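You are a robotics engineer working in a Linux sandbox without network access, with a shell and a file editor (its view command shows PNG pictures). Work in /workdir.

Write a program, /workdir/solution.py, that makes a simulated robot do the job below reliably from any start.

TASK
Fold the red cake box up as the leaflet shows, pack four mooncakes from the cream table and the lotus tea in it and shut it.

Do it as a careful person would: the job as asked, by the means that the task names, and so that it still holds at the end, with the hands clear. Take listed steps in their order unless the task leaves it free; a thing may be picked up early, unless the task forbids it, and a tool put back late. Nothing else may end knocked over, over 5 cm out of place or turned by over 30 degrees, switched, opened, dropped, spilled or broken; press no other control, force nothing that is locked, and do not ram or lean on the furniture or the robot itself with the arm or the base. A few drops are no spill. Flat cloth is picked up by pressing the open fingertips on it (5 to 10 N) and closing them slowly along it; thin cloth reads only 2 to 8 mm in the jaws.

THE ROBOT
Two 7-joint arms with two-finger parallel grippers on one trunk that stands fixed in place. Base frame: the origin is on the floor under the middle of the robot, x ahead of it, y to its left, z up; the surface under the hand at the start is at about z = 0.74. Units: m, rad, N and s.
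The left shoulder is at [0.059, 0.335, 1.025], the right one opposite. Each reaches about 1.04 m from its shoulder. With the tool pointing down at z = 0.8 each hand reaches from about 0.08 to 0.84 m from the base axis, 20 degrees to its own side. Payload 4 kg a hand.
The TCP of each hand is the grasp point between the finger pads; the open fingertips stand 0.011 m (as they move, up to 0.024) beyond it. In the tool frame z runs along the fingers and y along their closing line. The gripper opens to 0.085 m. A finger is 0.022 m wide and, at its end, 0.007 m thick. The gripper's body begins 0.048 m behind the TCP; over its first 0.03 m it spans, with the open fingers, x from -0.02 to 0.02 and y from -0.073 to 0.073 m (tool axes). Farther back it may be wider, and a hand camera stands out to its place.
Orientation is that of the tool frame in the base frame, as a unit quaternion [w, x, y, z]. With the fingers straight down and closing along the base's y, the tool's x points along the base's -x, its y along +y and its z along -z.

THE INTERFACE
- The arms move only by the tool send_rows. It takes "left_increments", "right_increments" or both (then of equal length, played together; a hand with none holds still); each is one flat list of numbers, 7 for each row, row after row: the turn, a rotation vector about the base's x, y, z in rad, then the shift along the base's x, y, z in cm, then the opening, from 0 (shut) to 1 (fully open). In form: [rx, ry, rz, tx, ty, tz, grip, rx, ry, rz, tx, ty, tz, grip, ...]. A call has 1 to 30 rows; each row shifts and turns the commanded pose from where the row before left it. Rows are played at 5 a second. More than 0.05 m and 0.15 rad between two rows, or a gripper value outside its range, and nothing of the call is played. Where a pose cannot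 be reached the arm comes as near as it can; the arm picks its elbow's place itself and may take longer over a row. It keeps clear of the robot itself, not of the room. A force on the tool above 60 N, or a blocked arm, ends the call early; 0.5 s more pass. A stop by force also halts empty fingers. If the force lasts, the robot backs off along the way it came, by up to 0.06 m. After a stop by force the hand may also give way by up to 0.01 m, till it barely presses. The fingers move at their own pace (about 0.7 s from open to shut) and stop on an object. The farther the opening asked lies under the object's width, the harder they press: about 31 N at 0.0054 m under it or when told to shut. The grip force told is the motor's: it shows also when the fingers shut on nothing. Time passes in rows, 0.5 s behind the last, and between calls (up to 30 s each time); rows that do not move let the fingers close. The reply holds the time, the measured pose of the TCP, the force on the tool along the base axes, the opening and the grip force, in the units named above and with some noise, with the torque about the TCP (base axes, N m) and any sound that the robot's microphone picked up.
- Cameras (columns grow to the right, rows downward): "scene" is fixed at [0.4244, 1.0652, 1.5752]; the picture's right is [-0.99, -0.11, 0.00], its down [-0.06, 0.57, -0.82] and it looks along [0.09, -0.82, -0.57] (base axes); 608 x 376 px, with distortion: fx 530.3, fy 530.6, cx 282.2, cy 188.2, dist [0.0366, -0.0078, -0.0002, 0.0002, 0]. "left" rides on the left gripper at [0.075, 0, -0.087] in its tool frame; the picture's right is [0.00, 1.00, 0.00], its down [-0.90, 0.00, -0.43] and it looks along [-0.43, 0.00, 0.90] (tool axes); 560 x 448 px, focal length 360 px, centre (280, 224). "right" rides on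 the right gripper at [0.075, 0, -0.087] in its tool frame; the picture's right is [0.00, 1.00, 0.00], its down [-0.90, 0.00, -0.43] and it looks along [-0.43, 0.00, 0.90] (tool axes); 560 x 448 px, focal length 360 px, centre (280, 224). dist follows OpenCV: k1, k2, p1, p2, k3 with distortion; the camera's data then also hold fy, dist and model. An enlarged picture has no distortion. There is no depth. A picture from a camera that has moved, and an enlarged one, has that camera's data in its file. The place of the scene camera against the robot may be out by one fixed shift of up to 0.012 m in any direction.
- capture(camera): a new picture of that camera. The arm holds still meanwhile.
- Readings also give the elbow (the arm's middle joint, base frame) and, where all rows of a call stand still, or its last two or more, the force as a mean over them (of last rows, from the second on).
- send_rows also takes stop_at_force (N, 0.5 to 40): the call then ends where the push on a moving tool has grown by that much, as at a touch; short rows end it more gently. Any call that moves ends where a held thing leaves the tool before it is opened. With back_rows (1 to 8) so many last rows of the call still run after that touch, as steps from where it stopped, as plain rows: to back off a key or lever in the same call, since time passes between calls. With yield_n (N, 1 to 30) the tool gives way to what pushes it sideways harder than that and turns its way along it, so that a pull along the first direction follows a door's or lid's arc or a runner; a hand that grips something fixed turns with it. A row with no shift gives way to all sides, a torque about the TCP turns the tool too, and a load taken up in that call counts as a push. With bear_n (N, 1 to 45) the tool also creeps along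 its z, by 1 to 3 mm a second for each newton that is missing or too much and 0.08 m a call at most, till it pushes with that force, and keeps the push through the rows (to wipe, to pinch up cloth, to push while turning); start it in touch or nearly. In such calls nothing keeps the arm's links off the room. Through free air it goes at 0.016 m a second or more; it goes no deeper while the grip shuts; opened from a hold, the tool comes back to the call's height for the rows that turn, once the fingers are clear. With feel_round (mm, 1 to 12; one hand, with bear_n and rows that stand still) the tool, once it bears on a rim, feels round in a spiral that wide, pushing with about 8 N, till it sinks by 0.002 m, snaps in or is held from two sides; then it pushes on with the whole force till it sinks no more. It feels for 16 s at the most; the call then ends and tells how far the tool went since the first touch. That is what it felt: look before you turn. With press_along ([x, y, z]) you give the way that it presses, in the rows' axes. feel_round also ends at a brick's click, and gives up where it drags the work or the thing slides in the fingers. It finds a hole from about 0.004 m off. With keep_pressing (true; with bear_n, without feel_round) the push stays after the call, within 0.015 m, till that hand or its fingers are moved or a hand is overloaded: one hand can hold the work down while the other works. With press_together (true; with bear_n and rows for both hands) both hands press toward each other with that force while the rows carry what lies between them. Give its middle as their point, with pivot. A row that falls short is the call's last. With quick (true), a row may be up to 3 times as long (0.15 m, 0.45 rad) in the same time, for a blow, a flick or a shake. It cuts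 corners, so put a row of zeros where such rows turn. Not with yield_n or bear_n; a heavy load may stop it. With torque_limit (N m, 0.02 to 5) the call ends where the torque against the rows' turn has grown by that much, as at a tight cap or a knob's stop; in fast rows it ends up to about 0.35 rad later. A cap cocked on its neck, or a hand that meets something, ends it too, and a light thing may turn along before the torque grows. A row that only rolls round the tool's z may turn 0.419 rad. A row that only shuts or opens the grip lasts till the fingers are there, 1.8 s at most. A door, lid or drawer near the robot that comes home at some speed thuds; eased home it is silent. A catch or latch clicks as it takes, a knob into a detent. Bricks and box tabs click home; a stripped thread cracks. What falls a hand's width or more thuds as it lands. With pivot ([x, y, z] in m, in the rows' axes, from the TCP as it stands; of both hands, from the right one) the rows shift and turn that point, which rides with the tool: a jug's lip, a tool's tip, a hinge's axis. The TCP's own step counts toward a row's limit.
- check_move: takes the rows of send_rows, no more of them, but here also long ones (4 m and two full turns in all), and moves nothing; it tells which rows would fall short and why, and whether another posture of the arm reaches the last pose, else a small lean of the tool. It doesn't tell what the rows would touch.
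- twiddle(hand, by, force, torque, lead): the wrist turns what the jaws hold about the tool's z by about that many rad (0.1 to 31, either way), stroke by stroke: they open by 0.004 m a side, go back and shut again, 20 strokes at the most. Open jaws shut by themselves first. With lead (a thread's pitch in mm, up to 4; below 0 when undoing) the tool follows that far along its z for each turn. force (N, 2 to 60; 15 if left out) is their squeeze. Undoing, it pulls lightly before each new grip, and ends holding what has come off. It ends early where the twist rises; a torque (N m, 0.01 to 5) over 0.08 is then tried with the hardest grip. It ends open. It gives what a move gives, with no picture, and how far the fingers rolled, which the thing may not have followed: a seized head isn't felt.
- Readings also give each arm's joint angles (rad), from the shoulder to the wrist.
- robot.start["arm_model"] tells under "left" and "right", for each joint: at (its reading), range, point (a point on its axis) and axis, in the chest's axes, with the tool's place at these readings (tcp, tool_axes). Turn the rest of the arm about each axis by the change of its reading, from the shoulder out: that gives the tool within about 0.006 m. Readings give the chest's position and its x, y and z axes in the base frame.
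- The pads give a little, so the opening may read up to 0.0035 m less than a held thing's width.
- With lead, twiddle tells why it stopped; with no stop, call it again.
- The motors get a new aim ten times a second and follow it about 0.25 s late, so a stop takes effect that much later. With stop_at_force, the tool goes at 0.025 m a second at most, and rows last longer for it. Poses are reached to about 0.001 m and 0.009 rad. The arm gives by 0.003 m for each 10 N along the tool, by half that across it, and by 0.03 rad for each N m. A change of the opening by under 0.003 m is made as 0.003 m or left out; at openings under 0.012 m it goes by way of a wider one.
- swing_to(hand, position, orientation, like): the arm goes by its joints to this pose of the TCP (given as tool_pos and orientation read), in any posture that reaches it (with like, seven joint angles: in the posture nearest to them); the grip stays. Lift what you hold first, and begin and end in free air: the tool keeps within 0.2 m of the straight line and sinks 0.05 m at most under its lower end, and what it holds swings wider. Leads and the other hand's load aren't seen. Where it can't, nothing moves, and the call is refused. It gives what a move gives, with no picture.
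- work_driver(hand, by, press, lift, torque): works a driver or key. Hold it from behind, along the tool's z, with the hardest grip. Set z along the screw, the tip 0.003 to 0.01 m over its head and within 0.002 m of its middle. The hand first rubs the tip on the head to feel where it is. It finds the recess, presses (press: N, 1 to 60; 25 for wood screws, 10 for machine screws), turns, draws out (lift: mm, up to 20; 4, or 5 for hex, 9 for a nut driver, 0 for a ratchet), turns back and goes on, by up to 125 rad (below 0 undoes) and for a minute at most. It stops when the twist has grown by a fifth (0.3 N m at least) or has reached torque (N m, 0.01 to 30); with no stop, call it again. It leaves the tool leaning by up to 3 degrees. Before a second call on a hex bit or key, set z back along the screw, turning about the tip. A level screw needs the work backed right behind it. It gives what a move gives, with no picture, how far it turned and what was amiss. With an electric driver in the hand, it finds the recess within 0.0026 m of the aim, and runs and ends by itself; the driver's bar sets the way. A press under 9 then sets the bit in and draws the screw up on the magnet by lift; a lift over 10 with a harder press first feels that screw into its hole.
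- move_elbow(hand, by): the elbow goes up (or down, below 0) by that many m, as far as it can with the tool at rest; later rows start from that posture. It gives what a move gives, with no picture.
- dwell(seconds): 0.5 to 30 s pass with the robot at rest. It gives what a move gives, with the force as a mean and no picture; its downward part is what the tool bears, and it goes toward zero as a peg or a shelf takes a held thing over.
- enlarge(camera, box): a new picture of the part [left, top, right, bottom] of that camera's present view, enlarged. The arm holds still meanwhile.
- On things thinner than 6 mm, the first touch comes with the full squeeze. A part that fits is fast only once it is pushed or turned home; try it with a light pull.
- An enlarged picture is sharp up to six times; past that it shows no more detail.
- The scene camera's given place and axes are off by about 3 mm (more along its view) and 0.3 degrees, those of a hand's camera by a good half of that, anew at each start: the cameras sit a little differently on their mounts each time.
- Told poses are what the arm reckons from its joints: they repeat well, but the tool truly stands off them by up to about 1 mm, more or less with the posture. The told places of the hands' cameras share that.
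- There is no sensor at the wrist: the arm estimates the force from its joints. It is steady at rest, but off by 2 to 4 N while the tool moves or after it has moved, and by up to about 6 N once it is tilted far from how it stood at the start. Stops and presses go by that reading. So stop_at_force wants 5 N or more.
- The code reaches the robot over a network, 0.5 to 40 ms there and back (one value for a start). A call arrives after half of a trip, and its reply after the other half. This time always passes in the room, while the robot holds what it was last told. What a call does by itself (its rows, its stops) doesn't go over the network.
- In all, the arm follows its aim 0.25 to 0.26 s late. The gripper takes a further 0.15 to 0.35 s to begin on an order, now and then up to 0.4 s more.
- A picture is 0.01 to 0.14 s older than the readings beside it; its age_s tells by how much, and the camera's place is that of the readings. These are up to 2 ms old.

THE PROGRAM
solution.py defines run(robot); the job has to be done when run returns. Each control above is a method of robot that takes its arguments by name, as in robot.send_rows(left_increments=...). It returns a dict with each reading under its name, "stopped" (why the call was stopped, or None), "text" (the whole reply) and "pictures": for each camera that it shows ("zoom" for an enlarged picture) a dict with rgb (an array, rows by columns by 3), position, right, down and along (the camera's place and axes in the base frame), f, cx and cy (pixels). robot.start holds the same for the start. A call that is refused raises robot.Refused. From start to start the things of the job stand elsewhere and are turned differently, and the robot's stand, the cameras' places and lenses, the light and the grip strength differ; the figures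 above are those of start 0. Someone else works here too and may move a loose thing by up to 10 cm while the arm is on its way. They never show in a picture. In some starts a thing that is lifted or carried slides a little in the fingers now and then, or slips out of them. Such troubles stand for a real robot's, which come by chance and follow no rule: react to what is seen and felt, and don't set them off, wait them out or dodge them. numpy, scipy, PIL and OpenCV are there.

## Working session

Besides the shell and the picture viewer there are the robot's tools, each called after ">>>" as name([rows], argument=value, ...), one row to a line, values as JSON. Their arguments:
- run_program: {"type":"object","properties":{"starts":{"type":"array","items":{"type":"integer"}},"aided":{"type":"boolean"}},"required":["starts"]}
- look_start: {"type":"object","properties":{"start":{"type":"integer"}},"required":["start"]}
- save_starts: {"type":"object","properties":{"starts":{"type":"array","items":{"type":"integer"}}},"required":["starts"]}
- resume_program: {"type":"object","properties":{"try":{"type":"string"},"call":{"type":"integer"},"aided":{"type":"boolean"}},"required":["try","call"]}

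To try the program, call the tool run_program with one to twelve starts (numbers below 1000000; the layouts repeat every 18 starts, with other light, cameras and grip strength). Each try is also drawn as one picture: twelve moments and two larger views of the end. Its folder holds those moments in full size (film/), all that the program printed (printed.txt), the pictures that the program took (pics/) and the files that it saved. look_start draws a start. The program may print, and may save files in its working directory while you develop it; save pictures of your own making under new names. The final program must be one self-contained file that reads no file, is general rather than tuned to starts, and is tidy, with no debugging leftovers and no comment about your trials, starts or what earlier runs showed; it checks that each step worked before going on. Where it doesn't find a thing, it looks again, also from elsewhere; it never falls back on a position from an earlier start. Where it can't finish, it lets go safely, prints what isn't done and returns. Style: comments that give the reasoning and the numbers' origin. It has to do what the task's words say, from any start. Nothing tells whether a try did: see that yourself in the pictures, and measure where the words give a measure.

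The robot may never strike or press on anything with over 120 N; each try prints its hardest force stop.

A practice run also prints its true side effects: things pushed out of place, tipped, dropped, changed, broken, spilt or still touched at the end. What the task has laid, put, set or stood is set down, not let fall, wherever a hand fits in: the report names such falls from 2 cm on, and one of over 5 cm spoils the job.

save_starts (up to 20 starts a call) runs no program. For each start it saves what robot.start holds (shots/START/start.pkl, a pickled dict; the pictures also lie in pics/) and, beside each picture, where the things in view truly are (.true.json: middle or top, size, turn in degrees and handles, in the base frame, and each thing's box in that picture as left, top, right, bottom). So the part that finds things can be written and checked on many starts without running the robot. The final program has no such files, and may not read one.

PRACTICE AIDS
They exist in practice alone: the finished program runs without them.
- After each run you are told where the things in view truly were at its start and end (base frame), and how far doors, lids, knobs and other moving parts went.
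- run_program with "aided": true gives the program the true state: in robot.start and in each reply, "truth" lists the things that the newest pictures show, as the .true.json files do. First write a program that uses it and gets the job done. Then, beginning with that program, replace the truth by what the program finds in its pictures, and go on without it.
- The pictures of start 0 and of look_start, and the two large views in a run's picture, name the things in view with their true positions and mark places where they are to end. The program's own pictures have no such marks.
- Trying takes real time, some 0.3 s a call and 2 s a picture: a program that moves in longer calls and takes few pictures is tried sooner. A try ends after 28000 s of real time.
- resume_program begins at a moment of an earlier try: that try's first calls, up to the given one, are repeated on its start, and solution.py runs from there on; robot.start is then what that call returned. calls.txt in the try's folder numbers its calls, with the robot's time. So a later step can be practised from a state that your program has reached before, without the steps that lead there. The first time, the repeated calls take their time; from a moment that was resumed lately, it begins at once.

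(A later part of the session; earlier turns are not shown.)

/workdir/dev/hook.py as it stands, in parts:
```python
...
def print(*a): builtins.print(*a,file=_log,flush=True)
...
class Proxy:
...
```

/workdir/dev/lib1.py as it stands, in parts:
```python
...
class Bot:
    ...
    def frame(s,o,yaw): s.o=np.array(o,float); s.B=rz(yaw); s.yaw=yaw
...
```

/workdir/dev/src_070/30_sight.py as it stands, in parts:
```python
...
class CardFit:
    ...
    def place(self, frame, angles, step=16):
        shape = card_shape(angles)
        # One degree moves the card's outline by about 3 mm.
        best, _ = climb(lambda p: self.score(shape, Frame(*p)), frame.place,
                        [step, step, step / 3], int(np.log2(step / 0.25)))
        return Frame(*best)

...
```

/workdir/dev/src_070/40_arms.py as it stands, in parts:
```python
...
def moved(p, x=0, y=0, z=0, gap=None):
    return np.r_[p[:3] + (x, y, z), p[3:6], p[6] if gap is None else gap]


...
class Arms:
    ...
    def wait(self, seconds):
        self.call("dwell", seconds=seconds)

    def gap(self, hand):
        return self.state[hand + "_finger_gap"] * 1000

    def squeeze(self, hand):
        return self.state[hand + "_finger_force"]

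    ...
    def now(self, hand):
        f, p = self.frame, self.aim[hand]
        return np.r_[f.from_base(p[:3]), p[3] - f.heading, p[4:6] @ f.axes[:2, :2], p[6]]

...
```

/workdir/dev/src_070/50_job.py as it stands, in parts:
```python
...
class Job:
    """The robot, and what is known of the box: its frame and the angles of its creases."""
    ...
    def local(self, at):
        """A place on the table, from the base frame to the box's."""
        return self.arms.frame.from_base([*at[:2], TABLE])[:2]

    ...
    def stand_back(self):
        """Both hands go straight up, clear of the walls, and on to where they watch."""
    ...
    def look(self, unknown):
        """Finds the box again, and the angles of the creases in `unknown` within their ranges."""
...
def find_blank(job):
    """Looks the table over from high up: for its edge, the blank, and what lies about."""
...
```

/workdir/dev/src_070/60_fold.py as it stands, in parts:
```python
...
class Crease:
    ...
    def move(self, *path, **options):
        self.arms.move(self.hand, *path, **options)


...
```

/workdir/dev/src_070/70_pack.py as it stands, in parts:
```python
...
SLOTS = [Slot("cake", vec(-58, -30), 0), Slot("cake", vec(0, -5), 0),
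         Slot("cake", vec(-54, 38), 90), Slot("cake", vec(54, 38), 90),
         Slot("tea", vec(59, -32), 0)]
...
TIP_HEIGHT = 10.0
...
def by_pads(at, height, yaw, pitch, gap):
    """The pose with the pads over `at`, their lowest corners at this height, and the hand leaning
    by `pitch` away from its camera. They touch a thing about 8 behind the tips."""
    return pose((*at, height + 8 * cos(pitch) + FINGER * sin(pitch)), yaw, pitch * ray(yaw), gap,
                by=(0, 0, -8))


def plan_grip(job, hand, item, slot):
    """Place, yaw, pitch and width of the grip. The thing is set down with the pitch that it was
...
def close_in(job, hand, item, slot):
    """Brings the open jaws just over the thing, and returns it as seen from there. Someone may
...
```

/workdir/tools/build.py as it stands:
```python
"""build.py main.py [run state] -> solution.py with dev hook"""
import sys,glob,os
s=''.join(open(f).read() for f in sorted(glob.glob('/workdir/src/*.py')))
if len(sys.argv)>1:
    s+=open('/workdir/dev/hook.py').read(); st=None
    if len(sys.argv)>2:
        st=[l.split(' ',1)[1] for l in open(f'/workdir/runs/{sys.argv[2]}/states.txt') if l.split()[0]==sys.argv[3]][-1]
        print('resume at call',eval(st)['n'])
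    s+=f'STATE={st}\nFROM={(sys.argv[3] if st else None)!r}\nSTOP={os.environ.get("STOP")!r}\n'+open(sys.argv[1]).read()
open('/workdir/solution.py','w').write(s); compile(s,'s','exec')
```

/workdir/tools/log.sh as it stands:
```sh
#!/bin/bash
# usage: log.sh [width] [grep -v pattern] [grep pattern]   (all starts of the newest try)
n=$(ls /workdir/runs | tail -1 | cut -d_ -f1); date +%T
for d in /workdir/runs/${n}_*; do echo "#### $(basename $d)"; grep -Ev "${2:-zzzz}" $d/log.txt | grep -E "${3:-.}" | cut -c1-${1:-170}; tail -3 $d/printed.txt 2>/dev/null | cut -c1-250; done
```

```bash
cd /workdir; tail -1 runs/073_start16/truth.txt | cut -c1-900; grep -h "mooncake" runs/070_start10/truth.txt | tail -1 | cut -c1-600; cat dev/g1.py dev/g2.py | cut -c1-200; ls runs | grep -E "^06[3-9]"; for d in runs/06[3-9]*; do echo $d; grep -v "item\|look\|blank" $d/log.txt | head -14 | cut -c1-150; done
```

```text
(18, 'right', [{'name': 'red cake box', 'centre': [0.526, -0.033, 0.741], 'size': [0.213, 0.173, 0.003], 'yaw': -177.0, 'tilt': 0, 'foot_top_z': [0.74, 0.743]}, {'name': 'mooncake', 'centre': [0.79, -0.451, 0.753], 'size': [0.052, 0.052, 0.027], 'yaw': -123.0, 'tilt': 0, 'foot_top_z': [0.74, 0.767]}, {'name': 'mooncake', 'centre': [0.429, 0.285, 0.753], 'size': [0.052, 0.052, 0.027], 'yaw': -94.0, 'tilt': 0, 'foot_top_z': [0.74, 0.767]}, {'name': 'lotus tea', 'centre': [0.809, -0.229, 0.754], 'size': [0.05, 0.04, 0.028], 'yaw': -168.0, 'tilt': 0, 'foot_top_z': [0.74, 0.768]}, {'name': 'mooncake', 'centre': [0.736, -0.302, 0.753], 'size': [0.052, 0.052, 0.027], 'yaw': 91.0, 'tilt': 0, 'foot_top_z': [0.74, 0.767]}])
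(119, 'scene', [{'name': 'red cake box', 'centre': [0.563, 0.133, 0.741], 'size': [0.213, 0.173, 0.003], 'yaw': -179.0, 'tilt': 0, 'foot_top_z': [0.74, 0.743]}, {'name': 'mooncake', 'centre': [0.64, -0.23, 0.753], 'size': [0.052, 0.052, 0.027], 'yaw': -89.0, 'tilt': 0, 'foot_top_z': [0.74, 0.767]}, {'name': 'mooncake', 'centre': [0.501, 0.099, 0.756], 'size': [0.052, 0.052, 0.027], 'yaw': -116.0, 'tilt': 0, 'foot_top_z': [0.743, 0.77]}, {'name': 'mooncake', 'centre': [0.424, 0.387, 0.753], 'size': [0.052, 0.052, 0.027], 'yaw': -90.0, 'tilt': 0, 'foot_top_z': [0.74, 0.767]}, {'name': 'lotus tea
def run(robot):
    job=Job(Proxy(robot)); arms=job.arms; find_blank(job); arms.frame=Frame(); job.robot.T={}
    cakes=[i for i in job.items if i.kind=='cake' and i.at[0]<760]
    def rd(h): return '%.1f/%.1f'%(arms.gap(h),arms.squeeze(h))
    for k,item in enumerate(cakes[:3]):
        h='left' if item.at[1]>0 else 'right'; yaw=180*SIDE[h]
        arms.travel({h:by_pads(item.at,300,yaw,0,74)}); arms.move(h,by_pads(item.at,80,yaw,0,74))
        item=min(job.note_items(job.view(h)),key=lambda o:np.linalg.norm(o.at-item.at))
        low=by_pads(item.at,14.5,yaw,0,74); arms.move(h,low); print('cake',k,h,terr(job,item))
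        def to(g,n=1):
            try: arms.call('send_rows',**{h+'_increments':arms.increments(h,[arms.to_base(moved(low,gap=g))]*n)})
            except Trouble as e: print(e)
            return rd(h)+('*' if arms.state['stopped'] else '')
        def probe(g,frm=56):
            to(frm); a=to(g); arms.wait(1); return '%.1f: %s %s'%(g,a,rd(h))
        if k==0: print(' | '.join(probe(g) for g in (51,50,49,48,50,47,50,46,50,49,48)))
        if k==1:
            arms.move(h,*[moved(low,gap=51.8)]*4,*[moved(low,gap=46.8)]*5); print('old',rd(h))
            print(' | '.join(probe(g) for g in (51,50,49,48)))
        if k==2: print(' | '.join(probe(g,f) for g,f in ((49,74),(51,56),(50,56),(48,74),(51,56),(50,56))))
        to(74); arms.move(h,by_pads(item.at,80,yaw,0,74)); job.view(h); arms.travel({h:by_pads(item.at,330,yaw,0,74)})
def run(robot):
    job=Job(Proxy(robot)); arms=job.arms; find_blank(job); arms.frame=Frame(); job.robot.T={}
    cakes=sorted([i for i in job.items if i.kind=='cake' and i.at[0]<760],key=lambda i:(i.at[1]>0,i.at[0]))
    def rd(h): return '%.1f/%.1f'%(arms.gap(h),arms.squeeze(h))
    for k,item in enumerate(cakes):
        h='left' if item.at[1]>0 else 'right'; yaw=182*SIDE[h]
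        arms.travel({h:by_pads(item.at,300,yaw,0,74)})
        for _ in range(3):
            arms.move(h,by_pads(item.at,150,yaw,0,74)); arms.move(h,by_pads(item.at,80,yaw,0,74))
            item=min([o for o in job.note_items(job.view(h)) if o.kind=='cake'],key=lambda o:np.linalg.norm(o.at-item.at))
        low=by_pads(item.at,14.5,yaw,0,74); arms.move(h,low); print('cake',k,h,terr(job,item))
        def to(*gs):
            t=arms.state['clock']
            arms.call('send_rows',**{h+'_increments':arms.increments(h,[arms.to_base(moved(low,gap=g)) for g in gs])})
            if arms.state['stopped']: arms.take_aim(h,yaw,gs[-1])
            return '%.1f: %s'%(gs[-1],rd(h))+('*' if arms.state['stopped'] else '')+' (%.1fs)'%(arms.state['clock']-t)
        def dw(): arms.wait(.5); return rd(h)
        if k in(0,2):
            for g in (46.8,45.3,43.8)[:3-k//2]:
                print(to(*[g+5]*4,*[g]*5),to(g) if arms.state['stopped'] else '',dw(),dw())
        else:
            for g in (46.8,45.8,44.8,46.8):
                print(to(56),to(g),dw(),dw(),dw())
        print(to(56),to(46.8),dw())
        to(74); arms.move(h,by_pads(item.at,80,yaw,0,74)); job.view(h); print([t['yaw'] for t in job.robot.things]); arms.travel({h:by_pads(item.at,330,yaw,0,74)})
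063_start16
063_start8
064_start8
065_start8
066_start8
067_start8
068_start8
069_start8
runs/063_start16
runs/063_start8
runs/064_start8
cake 0 left err[ 1.  -2.7]
51.0: 51.1/0.1 51.1/0.1 | 50.0: 50.0/0.1 50.0/0.1 | 49.0: 49.3/0.0 49.3/0.0 | 48.0: 47.9/0.1 47.9/0.0 | 50.0: 50.0/0.0 50.0/0.0 | 47.0: 47.2/0.0 47.2/
cake 1 left err[ 0.2 -2.9]
   !! #52 t=65.1 ['stopped in row 9 (left hand): the held thing left the tool; the commanded pose is now the measured one']
old 47.5/1.9
51.0: 51.1/0.1 51.1/0.1 | 50.0: 50.4/0.0 50.4/0.1 | 49.0: 49.7/0.6 49.7/0.5 | 48.0: 49.0/0.7 48.2/0.3
cake 2 right err[ 1.6 -0.5]
49.0: 49.3/0.0 49.3/0.0 | 51.0: 51.1/0.0 51.1/0.0 | 50.0: 50.4/0.1 50.4/0.0 | 48.0: 48.2/0.2 48.2/0.6 | 51.0: 51.5/0.1 51.5/0.0 | 50.0: 50.4/0.1 50.4/
runs/065_start8
cake 0 right err[ 2.1 -0.7]
46.8: 47.5/1.5 (3.3s)  47.5/1.9 47.5/0.9
45.3: 47.2/3.4 (2.7s)  47.2/3.7 47.2/3.6
43.8: 46.4/6.6 (2.7s)  46.4/6.6 46.4/6.9
56.0: 56.2/0.1 (1.2s) 46.8: 47.5/1.6 (1.2s) 47.5/1.9
[-38.0, -5.0, -9.0, -75.0, -74.0]
cake 1 right err[ 1.8 -0.3]
56.0: 56.5/0.2 (1.2s) 46.8: 47.5/2.5 (1.3s) 47.5/2.3 47.5/2.7 47.5/2.1
56.0: 56.5/0.0 (1.2s) 45.8: 47.2/3.9 (1.2s) 47.2/3.6 47.2/3.2 47.2/3.7
56.0: 56.2/0.0 (1.2s) 44.8: 47.2/4.2 (1.3s) 47.2/4.1 47.2/4.8 47.2/4.4
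56.0: 56.9/0.0 (1.2s) 46.8: 47.9/2.7 (1.2s) 47.9/2.3 47.9/1.9 47.9/2.2
56.0: 56.5/0.1 (1.2s) 46.8: 47.5/2.2 (1.2s) 47.5/2.5
[-38.0, -5.0, -9.0, -75.0, -74.0]
cake 2 left err[ 0.3 -2.9]
runs/066_start8
left elbow [ 205.1  126.9 1364. ] q [ 57.  35.  80.  81. -35.  92. -71.] right elbow [ 350.  -403.1 1321. ] q [-13.  46. -17. 101.  20.  37. -17.]
          #301 l [501.8 229.1 296. ] F[-2.1  0.9 -0.6] g0.0/22 r [ 532.7 -347.5    6. ] F[-1.3 -0.7  0.8] g74.5/0
runs/067_start8
left elbow [ 205.1  126.9 1364. ] q [ 57.  35.  80.  81. -35.  92. -71.] right elbow [ 350.  -403.1 1321. ] q [-13.  46. -17. 101.  20.  37. -17.]
          #301 l [501.8 229.1 296. ] F[-2.1  0.9 -0.6] g0.0/22 r [ 532.7 -347.5    6. ] F[-1.3 -0.7  0.8] g74.5/0
   !! #302 t=576.1 ['stopped in row 9 (right hand): the held thing left the tool; the commanded pose is now the measured one']
clock: 576.1
left_tool_pos: [0.5018, 0.2291, 1.0602]
left_orientation: [-0.001, 0.705, 0.709, 0.0]
left_force: [-2.1, 0.9, -0.4]
left_mean force: [-2.11, 0.93, -0.51]
left_wrist_torque: [-0.11, -0.3, 
46.8: 48.2/0.2 [ 0.  -0.3  0.6] F[-0.6 -1.7 -1. ]* (2.8s)
     48.2/0.0 [ 0.  -0.3  0.6] F[-0.5 -1.7 -1. ]
     48.2/0.1 [ 0.  -0.3  0.6] F[-0.5 -1.6 -1. ]
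46.8: 48.2/0.1 [ 0.  -0.3  0.6] F[-0.5 -1.7 -1. ] (0.7s)
     48.2/0.2 [ 0.  -0.3  0.6] F[-0.5 -1.7 -1. ]
runs/068_start8
left elbow [ 205.1  126.9 1364. ] q [ 57.  35.  80.  81. -35.  92. -71.] right elbow [ 350.  -403.1 1321. ] q [-13.  46. -17. 101.  20.  37. -17.]
          #301 l [501.8 229.1 296. ] F[-2.1  0.9 -0.6] g0.0/22 r [ 532.7 -347.5    6. ] F[-1.3 -0.7  0.8] g74.5/0
56.0: 56.5/0.2 [ 0.1 -0.2  0.2] F[-0.6 -1.3 -0.8] (1.2s)
46.8: 44.3/19.2 [-0.1 -0.3 -0.3] F[-0.5 -1.1 -0.5] (1.2s)
     49.0/0.1 [-0.1 -0.3  0.4] F[-0.5 -1.1 -1. ]
     49.0/0.1 [-0.1 -0.3  0.4] F[-0.6 -1.1 -0.9]
     49.0/0.1 [-0.1 -0.3  0.4] F[-0.5 -1.1 -1. ]
     49.0/0.0 [-0.1 -0.3  0.4] F[-0.5 -1.1 -0.9]
     49.0/0.0 [-0.1 -0.3  0.4] F[-0.6 -1.1 -0.9]
56.0: 56.9/0.2 [ 0.1 -0.3 -0.4] F[-0.6 -1.   0.3] (1.2s)
46.8: 46.8/0.7 [ 0.3 -0.2 -0. ] F[-0.3 -1.4 -0.1] (1.4s)
     46.8/0.3 [ 0.3 -0.2 -0.1] F[-0.3 -1.4 -0.1]
     46.8/0.3 [ 0.3 -0.2 -0.1] F[-0.3 -1.4 -0.2]
     46.8/0.3 [ 0.2 -0.2 -0.1] F[-0.3 -1.4 -0.2]
runs/069_start8
0 tip 14.7 47.5/2.6 47.5/2.6 47.5/2.6
0 tip 12.0 47.5/2.5 47.5/2.3 47.5/1.6
0 tip 10.2 47.5/2.6 47.5/2.7 47.5/2.4
0 tip 7.5 47.2/1.7 47.5/2.9 47.5/1.9
0 tip 7.0 47.2/2.6 47.2/2.8 47.2/2.3
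0 tip 6.0 47.2/2.6 47.2/2.5 47.2/2.4
0 tip 5.2 47.2/2.5 47.2/2.3 47.2/2.5
0 tip 4.8 47.5/3.0 47.5/3.1 47.5/2.7
0 tip 4.7 47.9/4.3 47.9/3.6 47.9/4.0
1 tip 14.9 47.2/0.2 47.5/2.5 47.5/2.6
1 tip 11.8 47.5/2.8 47.5/2.7 47.5/2.3
1 tip 10.4 47.5/2.5 47.5/2.7 47.5/2.4
1 tip 8.7 47.5/2.7 47.5/2.4 47.5/2.6
1 tip 7.3 47.5/2.8 47.5/2.7 47.5/2.3
```

```bash
cd /workdir; cat > dev/g5.py <<'EOF'
def run(robot):
    job=Job(Proxy(robot)); arms=job.arms; find_blank(job); job.look({})
    rng=np.random.default_rng(int(abs(arms.frame.place[0])*1000))
    n=int(rng.integers(3))
    for item in [i for i in job.items if i.kind=='cake']:
        h='left' if job.local(item.at)[1]>0 else 'right'
        def rd(): return '%.1f/%.1f%s'%(arms.gap(h),arms.squeeze(h),'*' if arms.state['stopped'] else '')
        def dw(): arms.wait(.5); return rd()
        try:
            item=close_in(job,h,item,SLOTS[0]); at,yaw,pitch,width=plan_grip(job,h,item,SLOTS[0]); n+=1
            for k,dy in enumerate((0,-50,50)):
                n+=1; out=[]
                low=by_pads(at,TIP_HEIGHT,yaw+dy,pitch,width+26)
                arms.move(h,moved(low,z=30)); arms.move(h,low,stop_at_force=6)
                g=(47.6,47.1,46.6)[n%3]
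                for rep in range(3):
                    arms.move(h,moved(low,gap=(56,51,56)[rep]),moved(low,gap=(56,51,56)[rep])); arms.move(h,moved(low,gap=g)); out+=[rd(),dw(),'|']
                if arms.squeeze(h)>0.6:
                    p=moved(low,gap=g); q=moved(p,z=30,x=-40); q[3]+=30
                    try: arms.move(h,moved(p,z=30),q,moved(p,z=30),step=25); out+=['carried',rd()]
                    except Trouble as e: out+=['LOST',rd()]
                    arms.move(h,moved(p,z=5),p,step=15)
                print('G',h[0],k,g,*out)
                arms.move(h,*[moved(low,gap=width+14)]*2,moved(low,z=40,gap=width+14))
        except Trouble as e: print('TR',e); arms.move(h,*[moved(arms.now(h),gap=75)]*3)
        job.stand_back()
EOF
python3 tools/build.py dev/g5.py
```

```text
(no output)
```

>>> run_program(starts=[5,16,11,8], aided=true)

```text
start 5: the program ran to its end; ended at 274 s after 206 calls; force stops 0; side effects: none; picture: runs/074_start5/film.png
truly, at the start (base frame, m): red cake box middle [0.583, 0.047, 0.741], turned 175.0 degrees; mooncake middle [0.509, -0.358, 0.753], turned -35.0 degrees; red cake box inside top [0.583, 0.045, 0.743], turned 175.0 degrees; mooncake middle [0.573, 0.379, 0.753], turned -97.0 degrees; mooncake middle [0.701, 0.313, 0.753], turned -80.0 degrees; mooncake middle [0.656, -0.351, 0.753], turned -80.0 degrees; lotus tea middle [0.747, -0.263, 0.754], turned 105.0 degrees; red cake box right front ear middle [0.462, 0.17, 0.741], turned to -0.0 degrees (shut 90.0, open 0.0); red cake box wall top middle [0.594, 0.184, 0.741], turned to -0.0 degrees (shut 90.0, open 0.0); red cake box front wall middle [0.592, 0.157, 0.741], turned to -0.0 degrees (shut 90.0, open 0.0); red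 cake box inner wall middle [0.597, 0.211, 0.741], turned to -0.0 degrees (shut 90.0, open 0.0); red cake box lid flap middle [0.556, -0.27, 0.741], turned to 0.0 degrees (shut 90.0, open 0.0); red cake box right side middle [0.453, 0.058, 0.741], turned to 0.0 degrees (shut 90.0, open 0.0); red cake box lid middle [0.565, -0.169, 0.741], turned to 0.0 degrees (shut 90.0, open 0.0); red cake box right lid wing middle [0.444, -0.162, 0.741], turned to 0.0 degrees (shut 90.0, open 0.0); red cake box left lid wing middle [0.685, -0.182, 0.741], turned to 0.0 degrees (shut 90.0, open 0.0)
truly, at the end (base frame, m): red cake box middle [0.583, 0.047, 0.741], turned 175.0 degrees; mooncake middle [0.572, 0.38, 0.753], turned -96.0 degrees; red cake box inside top [0.583, 0.045, 0.743], turned 175.0 degrees; mooncake middle [0.51, -0.356, 0.753], turned -34.0 degrees; mooncake middle [0.699, 0.314, 0.753], turned -79.0 degrees; mooncake middle [0.658, -0.35, 0.753], turned -80.0 degrees; lotus tea middle [0.747, -0.263, 0.754], turned 105.0 degrees; red cake box front wall middle [0.592, 0.157, 0.741], turned to -0.0 degrees (shut 90.0, open 0.0); red cake box lid middle [0.565, -0.169, 0.741], turned to 0.0 degrees (shut 90.0, open 0.0); red cake box wall top middle [0.594, 0.184, 0.741], turned to -0.0 degrees (shut 90.0, open 0.0); red cake box lid flap middle [0.556, -0.27, 0.741], turned to 0.0 degrees (shut 90.0, open 0.0); red cake box inner wall middle [0.597, 0.211, 0.741], turned to -0.0 degrees (shut 90.0, open 0.0); red cake box right lid wing middle [0.444, -0.162, 0.741], turned to 0.0 degrees (shut 90.0, open 0.0); red cake box left lid wing middle [0.685, -0.182, 0.741], turned to 0.0 degrees (shut 90.0, open 0.0); red cake box left front ear middle [0.722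, 0.148, 0.741], turned to -0.0 degrees (shut 90.0, open 0.0); red cake box right front ear middle [0.462, 0.17, 0.741], turned to -0.0 degrees (shut 90.0, open 0.0)
truly, parts that move: red cake box right front ear turns from 90 (shut) to 0 (open) degrees: -0 at the start, -0 to -0 on the way, -0 at the end; red cake box wall top turns from 90 (shut) to 0 (open) degrees: -0 at the start, -0 to -0 on the way, -0 at the end; red cake box front wall turns from 90 (shut) to 0 (open) degrees: -0 at the start, -0 to -0 on the way, -0 at the end; red cake box inner wall turns from 90 (shut) to 0 (open) degrees: -0 at the start, -0 to -0 on the way, -0 at the end; red cake box lid flap turns from 90 (shut) to 0 (open) degrees: 0 at the start, 0 to 0 on the way, 0 at the end; red cake box right side turns from 90 (shut) to 0 (open) degrees: 0 at the start, 0 to 0 on the way, 0 at the end; red cake box lid turns from 90 (shut) to 0 (open) degrees: 0 at the start, 0 to 0 on the way, 0 at the end; red cake box right lid wing turns from 90 (shut) to 0 (open) degrees: 0 at the start, 0 to 0 on the way, 0 at the end

start 16: the program ran to its end; ended at 256 s after 195 calls; force stops 0; side effects: none; picture: runs/074_start16/film.png
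truly, at the start (base frame, m): red cake box middle [0.526, -0.033, 0.741], turned -177.0 degrees; mooncake middle [0.736, -0.302, 0.753], turned 91.0 degrees; red cake box inside top [0.526, -0.035, 0.743], turned -177.0 degrees; mooncake middle [0.427, 0.283, 0.753], turned -94.0 degrees; mooncake middle [0.724, -0.419, 0.753], turned -121.0 degrees; mooncake middle [0.552, 0.256, 0.753], turned -42.0 degrees; lotus tea middle [0.808, -0.228, 0.754], turned -167.0 degrees; red cake box inner wall middle [0.518, 0.131, 0.741], turned to -0.0 degrees (shut 90.0, open 0.0); red cake box wall top middle [0.519, 0.105, 0.741], turned to -0.0 degrees (shut 90.0, open 0.0); red cake box front wall middle [0.52, 0.077, 0.741], turned to -0.0 degrees (shut 90.0, open 0.0); red cake box lid flap middle [0.542, -0.35, 0.741], turned to 0.0 degrees (shut 90.0, open 0.0); red cake box lid middle [0.537, -0.249, 0.741], turned to 0.0 degrees (shut 90.0, open 0.0); red cake box left front ear middle [0.651, 0.085, 0.741], turned to -0.0 degrees (shut 90.0, open 0.0); red cake box left lid wing middle [0.657, -0.247, 0.741], turned to 0.0 degrees (shut 90.0, open 0.0); red cake box right lid wing middle [0.416, -0.259, 0.741], turned to 0.0 degrees (shut 90.0, open 0.0); red cake box back wall middle [0.531, -0.144, 0.741], turned to -0.0 degrees (shut 90.0, open 0.0)
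truly, at the end (base frame, m): red cake box middle [0.526, -0.033, 0.741], turned -177.0 degrees; mooncake middle [0.555, 0.255, 0.753], turned -41.0 degrees; red cake box inside top [0.526, -0.035, 0.743], turned -177.0 degrees; mooncake middle [0.428, 0.282, 0.753], turned -93.0 degrees; mooncake middle [0.721, -0.419, 0.753], turned -122.0 degrees; mooncake middle [0.735, -0.301, 0.753], turned 90.0 degrees; lotus tea middle [0.808, -0.228, 0.754], turned -167.0 degrees; red cake box front wall middle [0.52, 0.077, 0.741], turned to -0.0 degrees (shut 90.0, open 0.0); red cake box lid middle [0.537, -0.249, 0.741], turned to 0.0 degrees (shut 90.0, open 0.0); red cake box lid flap middle [0.542, -0.35, 0.741], turned to 0.0 degrees (shut 90.0, open 0.0); red cake box inner wall middle [0.518, 0.131, 0.741], turned to -0.0 degrees (shut 90.0, open 0.0); red cake box left lid wing middle [0.657, -0.247, 0.741], turned to 0.0 degrees (shut 90.0, open 0.0); red cake box right lid wing middle [0.416, -0.259, 0.741], turned to 0.0 degrees (shut 90.0, open 0.0); red cake box left front ear middle [0.651, 0.085, 0.741], turned to -0.0 degrees (shut 90.0, open 0.0); red cake box right front ear middle [0.39, 0.072, 0.741], turned to -0.0 degrees (shut 90.0, open 0.0); red cake box back wall middle [0.531, -0.144, 0.741], turned to -0.0 degrees (shut 90.0, open 0.0)
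truly, parts that move: red cake box inner wall turns from 90 (shut) to 0 (open) degrees: -0 at the start, -0 to -0 on the way, -0 at the end; red cake box wall top turns from 90 (shut) to 0 (open) degrees: -0 at the start, -0 to -0 on the way, -0 at the end; red cake box front wall turns from 90 (shut) to 0 (open) degrees: -0 at the start, -0 to -0 on the way, -0 at the end; red cake box lid flap turns from 90 (shut) to 0 (open) degrees: 0 at the start, 0 to 0 on the way, 0 at the end; red cake box lid turns from 90 (shut) to 0 (open) degrees: 0 at the start, 0 to 0 on the way, 0 at the end; red cake box left front ear turns from 90 (shut) to 0 (open) degrees: -0 at the start, -0 to -0 on the way, -0 at the end; red cake box left lid wing turns from 90 (shut) to 0 (open) degrees: 0 at the start, 0 to 0 on the way, 0 at the end; red cake box right lid wing turns from 90 (shut) to 0 (open) degrees: 0 at the start, 0 to 0 on the way, 0 at the end

start 11: the program ran to its end; ended at 265 s after 200 calls; force stops 0; side effects: none; picture: runs/074_start11/film.png
truly, at the start (base frame, m): red cake box middle [0.522, 0.049, 0.741], turned -177.0 degrees; mooncake middle [0.542, -0.404, 0.753], turned 138.0 degrees; red cake box inside top [0.522, 0.047, 0.743], turned -177.0 degrees; mooncake middle [0.399, 0.297, 0.753], turned -57.0 degrees; mooncake middle [0.724, -0.328, 0.753], turned -159.0 degrees; mooncake middle [0.555, 0.291, 0.753], turned -59.0 degrees; lotus tea middle [0.767, -0.446, 0.754], turned -152.0 degrees; red cake box front wall middle [0.516, 0.159, 0.741], turned to -0.0 degrees (shut 90.0, open 0.0); red cake box wall top middle [0.515, 0.187, 0.741], turned to -0.0 degrees (shut 90.0, open 0.0); red cake box inner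 wall middle [0.514, 0.213, 0.741], turned to -0.0 degrees (shut 90.0, open 0.0); red cake box left front ear middle [0.647, 0.168, 0.741], turned to -0.0 degrees (shut 90.0, open 0.0); red cake box left side middle [0.653, 0.055, 0.741], turned to 0.0 degrees (shut 90.0, open 0.0); red cake box right front ear middle [0.386, 0.154, 0.741], turned to -0.0 degrees (shut 90.0, open 0.0); red cake box right side middle [0.392, 0.042, 0.741], turned to 0.0 degrees (shut 90.0, open 0.0); red cake box back wall middle [0.528, -0.062, 0.741], turned to -0.0 degrees (shut 90.0, open 0.0); red cake box left back ear middle [0.658, -0.055, 0.741], turned to 0.0 degrees (shut 90.0, open 0.0)
truly, at the end (base frame, m): red cake box middle [0.522, 0.049, 0.741], turned -177.0 degrees; mooncake middle [0.555, 0.292, 0.753], turned -58.0 degrees; red cake box inside top [0.522, 0.047, 0.743], turned -177.0 degrees; mooncake middle [0.399, 0.297, 0.753], turned -56.0 degrees; mooncake middle [0.543, -0.403, 0.753], turned 138.0 degrees; mooncake middle [0.725, -0.328, 0.753], turned -159.0 degrees; lotus tea middle [0.767, -0.446, 0.754], turned -152.0 degrees; red cake box front wall middle [0.516, 0.159, 0.741], turned to -0.0 degrees (shut 90.0, open 0.0); red cake box wall top middle [0.515, 0.187, 0.741], turned to -0.0 degrees (shut 90.0, open 0.0); red cake box lid middle [0.533, -0.167, 0.741], turned to 0.0 degrees (shut 90.0, open 0.0); red cake box lid flap middle [0.538, -0.268, 0.741], turned to 0.0 degrees (shut 90.0, open 0.0); red cake box inner wall middle [0.514, 0.213, 0.741], turned to -0.0 degrees (shut 90.0, open 0.0); red cake box left lid wing middle [0.654, -0.164, 0.741], turned to 0.0 degrees (shut 90.0, open 0.0); red cake box right lid wing middle [0.413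, -0.177, 0.741], turned to 0.0 degrees (shut 90.0, open 0.0); red cake box right front ear middle [0.386, 0.154, 0.741], turned to -0.0 degrees (shut 90.0, open 0.0); red cake box left front ear middle [0.647, 0.168, 0.741], turned to -0.0 degrees (shut 90.0, open 0.0)
truly, parts that move: red cake box front wall turns from 90 (shut) to 0 (open) degrees: -0 at the start, -0 to -0 on the way, -0 at the end; red cake box wall top turns from 90 (shut) to 0 (open) degrees: -0 at the start, -0 to -0 on the way, -0 at the end; red cake box inner wall turns from 90 (shut) to 0 (open) degrees: -0 at the start, -0 to -0 on the way, -0 at the end; red cake box left front ear turns from 90 (shut) to 0 (open) degrees: -0 at the start, -0 to -0 on the way, -0 at the end; red cake box left side turns from 90 (shut) to 0 (open) degrees: 0 at the start, 0 to 0 on the way, 0 at the end; red cake box right front ear turns from 90 (shut) to 0 (open) degrees: -0 at the start, -0 to -0 on the way, -0 at the end; red cake box right side turns from 90 (shut) to 0 (open) degrees: 0 at the start, 0 to 0 on the way, 0 at the end; red cake box back wall turns from 90 (shut) to 0 (open) degrees: -0 at the start, -0 to -0 on the way, -0 at the end

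start 8: the program ran to its end; ended at 253 s after 193 calls; force stops 0; side effects: none; picture: runs/074_start8/film.png
truly, at the start (base frame, m): red cake box middle [0.483, 0.101, 0.741], turned 144.0 degrees; mooncake middle [0.602, 0.42, 0.753], turned -38.0 degrees; red cake box inside top [0.482, 0.1, 0.743], turned 144.0 degrees; mooncake middle [0.626, -0.343, 0.753], turned -5.0 degrees; mooncake middle [0.53, -0.348, 0.753], turned -8.0 degrees; mooncake middle [0.391, 0.36, 0.753], turned -75.0 degrees; lotus tea middle [0.625, -0.208, 0.754], turned -74.0 degrees; red cake box right front ear middle [0.443, 0.269, 0.741], turned to -0.0 degrees (shut 90.0, open 0.0); red cake box left lid wing middle [0.452, -0.147, 0.741], turned to 0.0 degrees (shut 90.0, open 0.0); red cake box front wall middle [0.547, 0.191, 0.741], turned to -0.0 degrees (shut 90.0, open 0.0); red cake box wall top middle [0.564, 0.213, 0.741], turned to -0.0 degrees (shut 90.0, open 0.0); red cake box inner wall middle [0.579, 0.235, 0.741], turned to -0.0 degrees (shut 90.0, open 0.0); red cake box left back ear middle [0.524, -0.064, 0.741], turned to 0.0 degrees (shut 90.0, open 0.0); red cake box right side middle [0.377, 0.178, 0.741], turned to 0.0 degrees (shut 90.0, open 0.0); red cake box lid middle [0.356, -0.074, 0.741], turned to 0.0 degrees (shut 90.0, open 0.0); red cake box back wall middle [0.418, 0.011, 0.741], turned to -0.0 degrees (shut 90.0, open 0.0)
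truly, at the end (base frame, m): red cake box middle [0.483, 0.101, 0.741], turned 144.0 degrees; mooncake middle [0.628, -0.342, 0.753], turned -6.0 degrees; red cake box inside top [0.482, 0.1, 0.743], turned 144.0 degrees; mooncake middle [0.532, -0.348, 0.753], turned -8.0 degrees; mooncake middle [0.392, 0.356, 0.753], turned -77.0 degrees; mooncake middle [0.604, 0.417, 0.753], turned -37.0 degrees; lotus tea middle [0.625, -0.208, 0.754], turned -74.0 degrees; red cake box front wall middle [0.547, 0.191, 0.741], turned to -0.0 degrees (shut 90.0, open 0.0); red cake box lid middle [0.356, -0.074, 0.741], turned to 0.0 degrees (shut 90.0, open 0.0); red cake box wall top middle [0.564, 0.213, 0.741], turned to -0.0 degrees (shut 90.0, open 0.0); red cake box lid flap middle [0.297, -0.156, 0.741], turned to 0.0 degrees (shut 90.0, open 0.0); red cake box inner wall middle [0.579, 0.235, 0.741], turned to -0.0 degrees (shut 90.0, open 0.0); red cake box left lid wing middle [0.452, -0.147, 0.741], turned to 0.0 degrees (shut 90.0, open 0.0); red cake box right lid wing middle [0.256, -0.006, 0.741], turned to 0.0 degrees (shut 90.0, open 0.0); red cake box left front ear middle [0.654, 0.116, 0.741], turned to -0.0 degrees (shut 90.0, open 0.0); red cake box right front ear middle [0.443, 0.269, 0.741], turned to -0.0 degrees (shut 90.0, open 0.0)
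truly, parts that move: red cake box right front ear turns from 90 (shut) to 0 (open) degrees: -0 at the start, -0 to -0 on the way, -0 at the end; red cake box left lid wing turns from 90 (shut) to 0 (open) degrees: 0 at the start, 0 to 0 on the way, 0 at the end; red cake box front wall turns from 90 (shut) to 0 (open) degrees: -0 at the start, -0 to -0 on the way, -0 at the end; red cake box wall top turns from 90 (shut) to 0 (open) degrees: -0 at the start, -0 to -0 on the way, -0 at the end; red cake box inner wall turns from 90 (shut) to 0 (open) degrees: -0 at the start, -0 to -0 on the way, -0 at the end; red cake box left back ear turns from 90 (shut) to 0 (open) degrees: 0 at the start, 0 to 0 on the way, 0 at the end; red cake box right side turns from 90 (shut) to 0 (open) degrees: 0 at the start, 0 to 0 on the way, 0 at the end; red cake box lid turns from 90 (shut) to 0 (open) degrees: 0 at the start, 0 to 0 on the way, 0 at the end
```

```bash
cd /workdir; bash tools/log.sh 130 zzz "^G|TR|!!"
```

```text
13:34:28
#### 074_start11
   !! #26 t=28.7 ['stopped in row 1 (left hand): the held thing left the tool; the commanded pose is now the measured one']
G l 0 47.6 48.5/1.1 48.5/1.7 | 45.5/15.3 50.5/0.1 | 46.5/17.9 48.5/1.3 | carried 48.5/1.0
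G l 1 47.1 47.9/2.0 47.9/1.2 | 47.9/1.3 47.9/1.9 | 47.9/2.1 47.9/1.7 | carried 47.9/1.6
G l 2 46.6 46.9/6.8 47.9/2.3 | 47.5/3.2 47.5/3.5 | 47.5/4.4 56.8/0.0 |
G l 0 47.1 47.9/2.0 47.9/1.8 | 47.9/2.2 47.9/1.8 | 47.9/1.7 47.9/2.6 | carried 47.9/1.6
G l 1 46.6 47.5/3.4 47.5/3.5 | 47.9/3.4 47.9/2.9 | 47.2/7.5 50.2/0.1 |
G l 2 47.6 47.9/0.6 47.9/1.2 | 48.5/0.7 48.5/0.5 | 47.9/0.5 47.9/1.1 | carried 47.9/0.9
G r 0 46.6 47.5/3.1 47.5/3.4 | 47.9/3.1 47.9/2.8 | 47.9/2.4 47.9/2.2 | carried 47.9/2.2
G r 1 47.6 47.9/0.0 48.5/1.5 | 45.5/15.5 48.5/1.4 | 48.5/1.4 48.5/1.8 | carried 48.5/1.3
G r 2 47.1 47.9/1.6 47.9/1.8 | 47.9/2.1 47.9/1.5 | 45.9/18.5 49.2/0.2 |
G r 0 47.6 48.5/1.3 48.5/0.9 | 45.5/14.5 48.5/1.3 | 48.5/2.0 48.5/2.1 | carried 47.9/1.2
G r 1 47.1 47.9/1.8 47.9/1.6 | 47.9/1.6 47.9/1.9 | 47.9/1.8 47.9/2.1 | carried 47.9/1.9
G r 2 46.6 46.9/6.8 47.9/2.3 | 47.5/1.8 47.5/2.1 | 47.5/1.7 47.5/2.4 | carried 47.5/2.3
#### 074_start16
G l 0 47.6 48.4/1.0 48.4/1.4 | 48.4/0.7 48.4/0.7 | 48.0/2.1 48.0/2.4 | carried 48.0/1.9
G l 1 47.1 48.0/3.0 48.0/3.2 | 44.4/25.3 47.6/0.9 | 47.6/0.6 47.6/0.4 |
G l 2 46.6 47.6/2.8 47.6/3.4 | 47.2/3.4 47.2/3.3 | 43.6/28.2 46.8/0.1 |
   !! #66 t=82.9 ['stopped in row 1 (left hand): the held thing left the tool; the commanded pose is now the measured one']
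G l 0 47.1 48.0/2.9 48.0/3.4 | 47.2/0.0 47.2/0.1 | 47.2/0.1 47.2/0.2 |
G l 1 46.6 47.6/0.8 47.6/1.6 | 47.2/2.3 47.2/2.1 | 47.6/1.6 47.6/1.2 | carried 47.6/1.3
G l 2 47.6 47.6/1.1 47.6/0.9 | 48.0/0.8 48.0/0.5 | 47.6/0.2 47.6/0.5 |
   !! #117 t=148.0 ['stopped in row 1 (right hand): the held thing left the tool; the commanded pose is now the measured one']
G r 0 46.6 47.2/5.9 47.2/6.1 | 47.2/5.9 47.2/5.7 | 43.2/26.5 46.0/2.6 | carried 46.0/1.6
G r 1 47.6 47.6/0.7 47.6/1.1 | 47.6/0.1 47.6/0.2 | 47.6/0.2 47.6/0.6 |
G r 2 47.1 47.6/0.7 47.6/0.7 | 48.0/0.5 48.0/0.4 | 47.2/1.2 47.2/1.2 | carried 47.2/1.8
G r 0 47.6 48.4/1.0 48.4/1.5 | 48.0/2.2 48.0/2.5 | 48.4/1.7 48.4/1.7 | carried 48.4/1.6
G r 1 47.1 48.0/2.1 48.0/1.7 | 44.0/25.8 47.6/0.8 | 47.6/0.3 47.6/0.5 |
G r 2 46.6 47.6/4.0 47.6/4.2 | 47.6/4.2 47.6/4.2 | 47.6/3.2 47.6/4.0 | carried 47.6/4.3
#### 074_start5
G l 0 46.6 47.6/2.6 47.6/3.0 | 47.6/3.4 47.6/2.7 | 47.6/3.6 47.6/2.9 | carried 47.6/2.8
G l 1 47.6 48.0/1.7 48.0/1.7 | 48.4/1.7 48.4/1.4 | 48.0/2.4 48.0/2.1 | carried 48.0/2.3
G l 2 47.1 47.6/2.8 47.6/2.1 | 45.2/26.4 48.0/2.2 | 47.6/2.2 48.0/2.5 | carried 47.6/2.0
G r 0 47.6 48.4/0.6 48.4/0.8 | 48.0/2.0 48.0/2.2 | 48.4/1.1 48.4/1.1 | carried 48.4/0.6
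G r 1 47.1 48.0/2.5 48.4/2.6 | 48.0/2.6 48.0/2.5 | 48.0/3.3 48.0/2.9 | carried 48.0/2.9
G r 2 46.6 47.6/2.9 47.6/2.5 | 47.2/2.8 47.2/3.4 | 43.2/21.3 48.4/0.0 |
   !! #122 t=153.8 ['stopped in row 1 (left hand): the held thing left the tool; the commanded pose is now the measured one']
G l 0 47.1 48.0/3.0 48.0/2.5 | 44.8/23.9 47.6/2.7 | 44.8/24.0 48.0/1.8 | carried 47.6/2.1
   !! #129 t=166.9 ['stopped in row 1 (left hand): the held thing left the tool; the commanded pose is now the measured one']
   !! #130 t=167.4 ['stopped in row 1 (left hand): the held thing left the tool; the commanded pose is now the measured one']
   !! #134 t=172.9 ['stopped in row 1 (left hand): the held thing left the tool; the commanded pose is now the measured one']
   !! #140 t=178.9 ['stopped in row 1 (left hand): the held thing left the tool; the commanded pose is now the measured one']
G l 1 46.6 47.2/2.2 47.2/1.5 | 47.2/2.2 47.2/3.0 | 44.4/24.9 47.6/2.8 | carried 47.2/1.8
G l 2 47.6 48.0/1.8 48.0/1.9 | 48.4/0.9 48.4/1.1 | 48.4/0.9 48.4/1.2 | carried 48.4/0.6
G r 0 46.6 47.6/3.2 47.6/3.0 | 47.6/2.8 47.6/2.5 | 47.6/3.1 47.6/3.3 | carried 47.6/3.3
G r 1 47.6 48.0/1.7 48.0/1.9 | 48.4/0.4 48.4/0.5 | 48.4/0.4 48.4/0.8 | carried 48.4/1.1
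G r 2 47.1 48.0/3.5 48.0/3.5 | 44.8/23.6 47.6/0.8 | 47.6/0.1 47.6/0.5 |
#### 074_start8
   !! #21 t=23.6 ['stopped in row 1 (left hand): the held thing left the tool; the commanded pose is now the measured one']
G l 0 47.1 47.5/1.5 47.5/0.9 | 47.5/0.8 47.5/0.2 | 47.5/0.3 47.5/0.2 |
G l 1 46.6 47.5/1.9 47.5/2.1 | 47.2/2.6 47.2/2.2 | 44.3/19.0 46.8/0.0 |
G l 2 47.6 48.2/0.9 47.9/0.7 | 48.2/0.7 48.2/0.9 | 48.2/0.1 48.2/0.1 |
G r 0 46.6 47.5/8.6 47.5/2.7 | 47.5/2.6 47.5/2.0 | 47.5/2.4 47.5/2.7 | carried 47.5/2.6
G r 1 47.6 47.9/0.8 47.9/0.9 | 48.2/0.7 47.9/0.3 | 48.2/0.5 48.2/0.3 |
G r 2 47.1 47.9/1.5 47.9/1.7 | 47.9/2.3 47.9/2.1 | 47.9/2.1 47.9/2.8 | carried 47.9/1.9
G r 0 47.6 47.9/1.1 47.9/1.3 | 48.2/0.8 48.2/1.2 | 47.9/1.2 47.9/1.2 | carried 47.9/1.2
   !! #126 t=164.2 ['stopped in row 1 (right hand): the held thing left the tool; the commanded pose is now the measured one']
G r 1 47.1 47.5/2.0 47.5/1.8 | 47.2/0.2 47.2/0.2 | 47.2/0.8 47.2/0.3 |
G r 2 46.6 45.4/19.7 56.9/0.1 | 47.2/0.6 47.2/0.6 | 47.2/0.0 47.2/0.1 |
G l 0 47.1 47.9/1.1 47.9/1.4 | 47.5/1.4 47.5/1.7 | 44.3/17.6 47.2/0.6 |
G l 1 46.6 47.2/2.1 47.2/1.6 | 46.4/15.5 48.2/0.1 | 46.8/0.6 46.8/0.9 | carried 46.8/0.5
G l 2 47.6 47.9/0.7 47.9/0.9 | 47.9/0.6 47.9/0.7 | 48.2/0.6 48.2/0.7 | carried 48.2/1.0
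```

```bash
cd /workdir; sed -n '/== back/,$p' runs/070_start10/log.txt | sed -n 12,40p | cut -c1-150; ls runs/070_start10/pics | grep right.png | sed -n 22,34p | tr '\n' ' '
```

```text
   item 120 cake [ 103.2 -418.4] 22 (52, 52, 27) 0.94 yaw -177 pitch 0 err[1.1 0.5]
   item 35 cake [ 103.3 -418. ] 29 (52, 52, 27) 1.07 yaw -177 pitch 0 err[1.2 0.9]
   grip 45.8 46.7 3.8
  carried #307 r [-58.3 -29.3  74.6] F[ 1.5  0.2 -2.4] g46.7/3
  down    #308 r [-58.4 -29.   13.5] F[-0.3  0.1 -2.8] g46.7/3
look #312 t=598 p42 [561.1 132.1   1.8] err[-1.9 -0.9  0.8] (wt 82) (iw 97) bw=38/? (ns 89) (nw 89)
   items c[-131.  259.]err[-271.   70.] t[ 279. -377.]err[ 2.4 -0.8] -2 c[-60. -31.]err[1.1 0.2] c[137. 182.]err[-0.2  1.1] c[  65. -373.]err[-2.1 -8.
   item 120 cake [  72.4 -361.6] -10 (52, 27, 52) 0.59 yaw -172 pitch 0 err[4.5 2.8]
   item 210 cake [  72.5 -361.7] -8 (52, 27, 52) 0.61 yaw -171 pitch 0 err[4.6 2.8]
   item 210 cake [  72.6 -361.4] 171 (52, 27, 52) 0.62 yaw -171 pitch 0 err[4.7 3.1]
   item 210 cake [  70.9 -361.7] 175 (52, 27, 52) 0.61 yaw -171 pitch 0 err[3.  2.7]
Trouble in fetch: the cake is not where it was seen
   off [('right', array([-1. ,  2.3,  1.2]))]
look #334 t=617 p52 [561.3 132.1   1.6] err[-1.7 -0.9  0.6] (wt 82) (iw 97) bw=38/? (ns 89) (nw 89)
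   items c[-132.  259.]err[-271.   70.] t[ 280. -376.]err[ 2.4 -0.8] -2 c[-61. -31.]err[0.6 0.5] c[137. 182.]err[-0.2  1.2] c[  65. -373.]err[-3.1 -9.
   item 120 cake [  72.8 -361.7] -10 (52, 27, 52) 0.59 yaw -172 pitch 0 err[4.1 2.5]
   item 210 cake [  72.4 -361.4] 171 (52, 27, 52) 0.63 yaw -171 pitch 0 err[3.7 2.9]
   item 210 cake [  71.2 -361.4] 172 (52, 27, 52) 0.62 yaw -171 pitch 0 err[2.5 2.8]
   item 210 cake [  72.1 -361.4] 173 (52, 27, 52) 0.63 yaw -171 pitch 0 err[3.4 2.8]
Trouble in fetch: the cake is not where it was seen
look #355 t=636 p62 [561.6 132.1   1.6] err[-1.4 -0.9  0.6] (wt 82) (iw 97) bw=38/? (ns 89) (nw 89)
   items c[-133.  259.]err[-271.   70.] t[ 280. -376.]err[ 2.4 -0.8] -2 c[-60. -30.]err[0.9 1.4] c[136. 183.]err[-0.4  1.3] c[  65. -373.]err[-3.  -9.
   item 120 cake [  72.  -361.3] -12 (52, 27, 52) 0.59 yaw -172 pitch 0 err[3.6 2.9]
   item 210 cake [  73.1 -361.7] 173 (52, 27, 52) 0.62 yaw -171 pitch 0 err[4.7 2.5]
   item 210 cake [  72.7 -361.3] 173 (52, 27, 52) 0.62 yaw -171 pitch 0 err[4.3 2.9]
   item 210 cake [  71.6 -361.6] 173 (52, 27, 52) 0.61 yaw -171 pitch 0 err[3.1 2.6]
   item 60 cake [  73.1 -360.7] -1 (52, 27, 52) 0.57 yaw -171 pitch 0 err[4.6 3.6]
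   grip 45.8 46.4 0.0
   grip 44.8 45.2 0.0
344_right.png 346_right.png 357_right.png 360_right.png 362_right.png 364_right.png 366_right.png 368_right.png 370_right.png 372_right.png 375_right.png 380_right.png 383_right.png 
```

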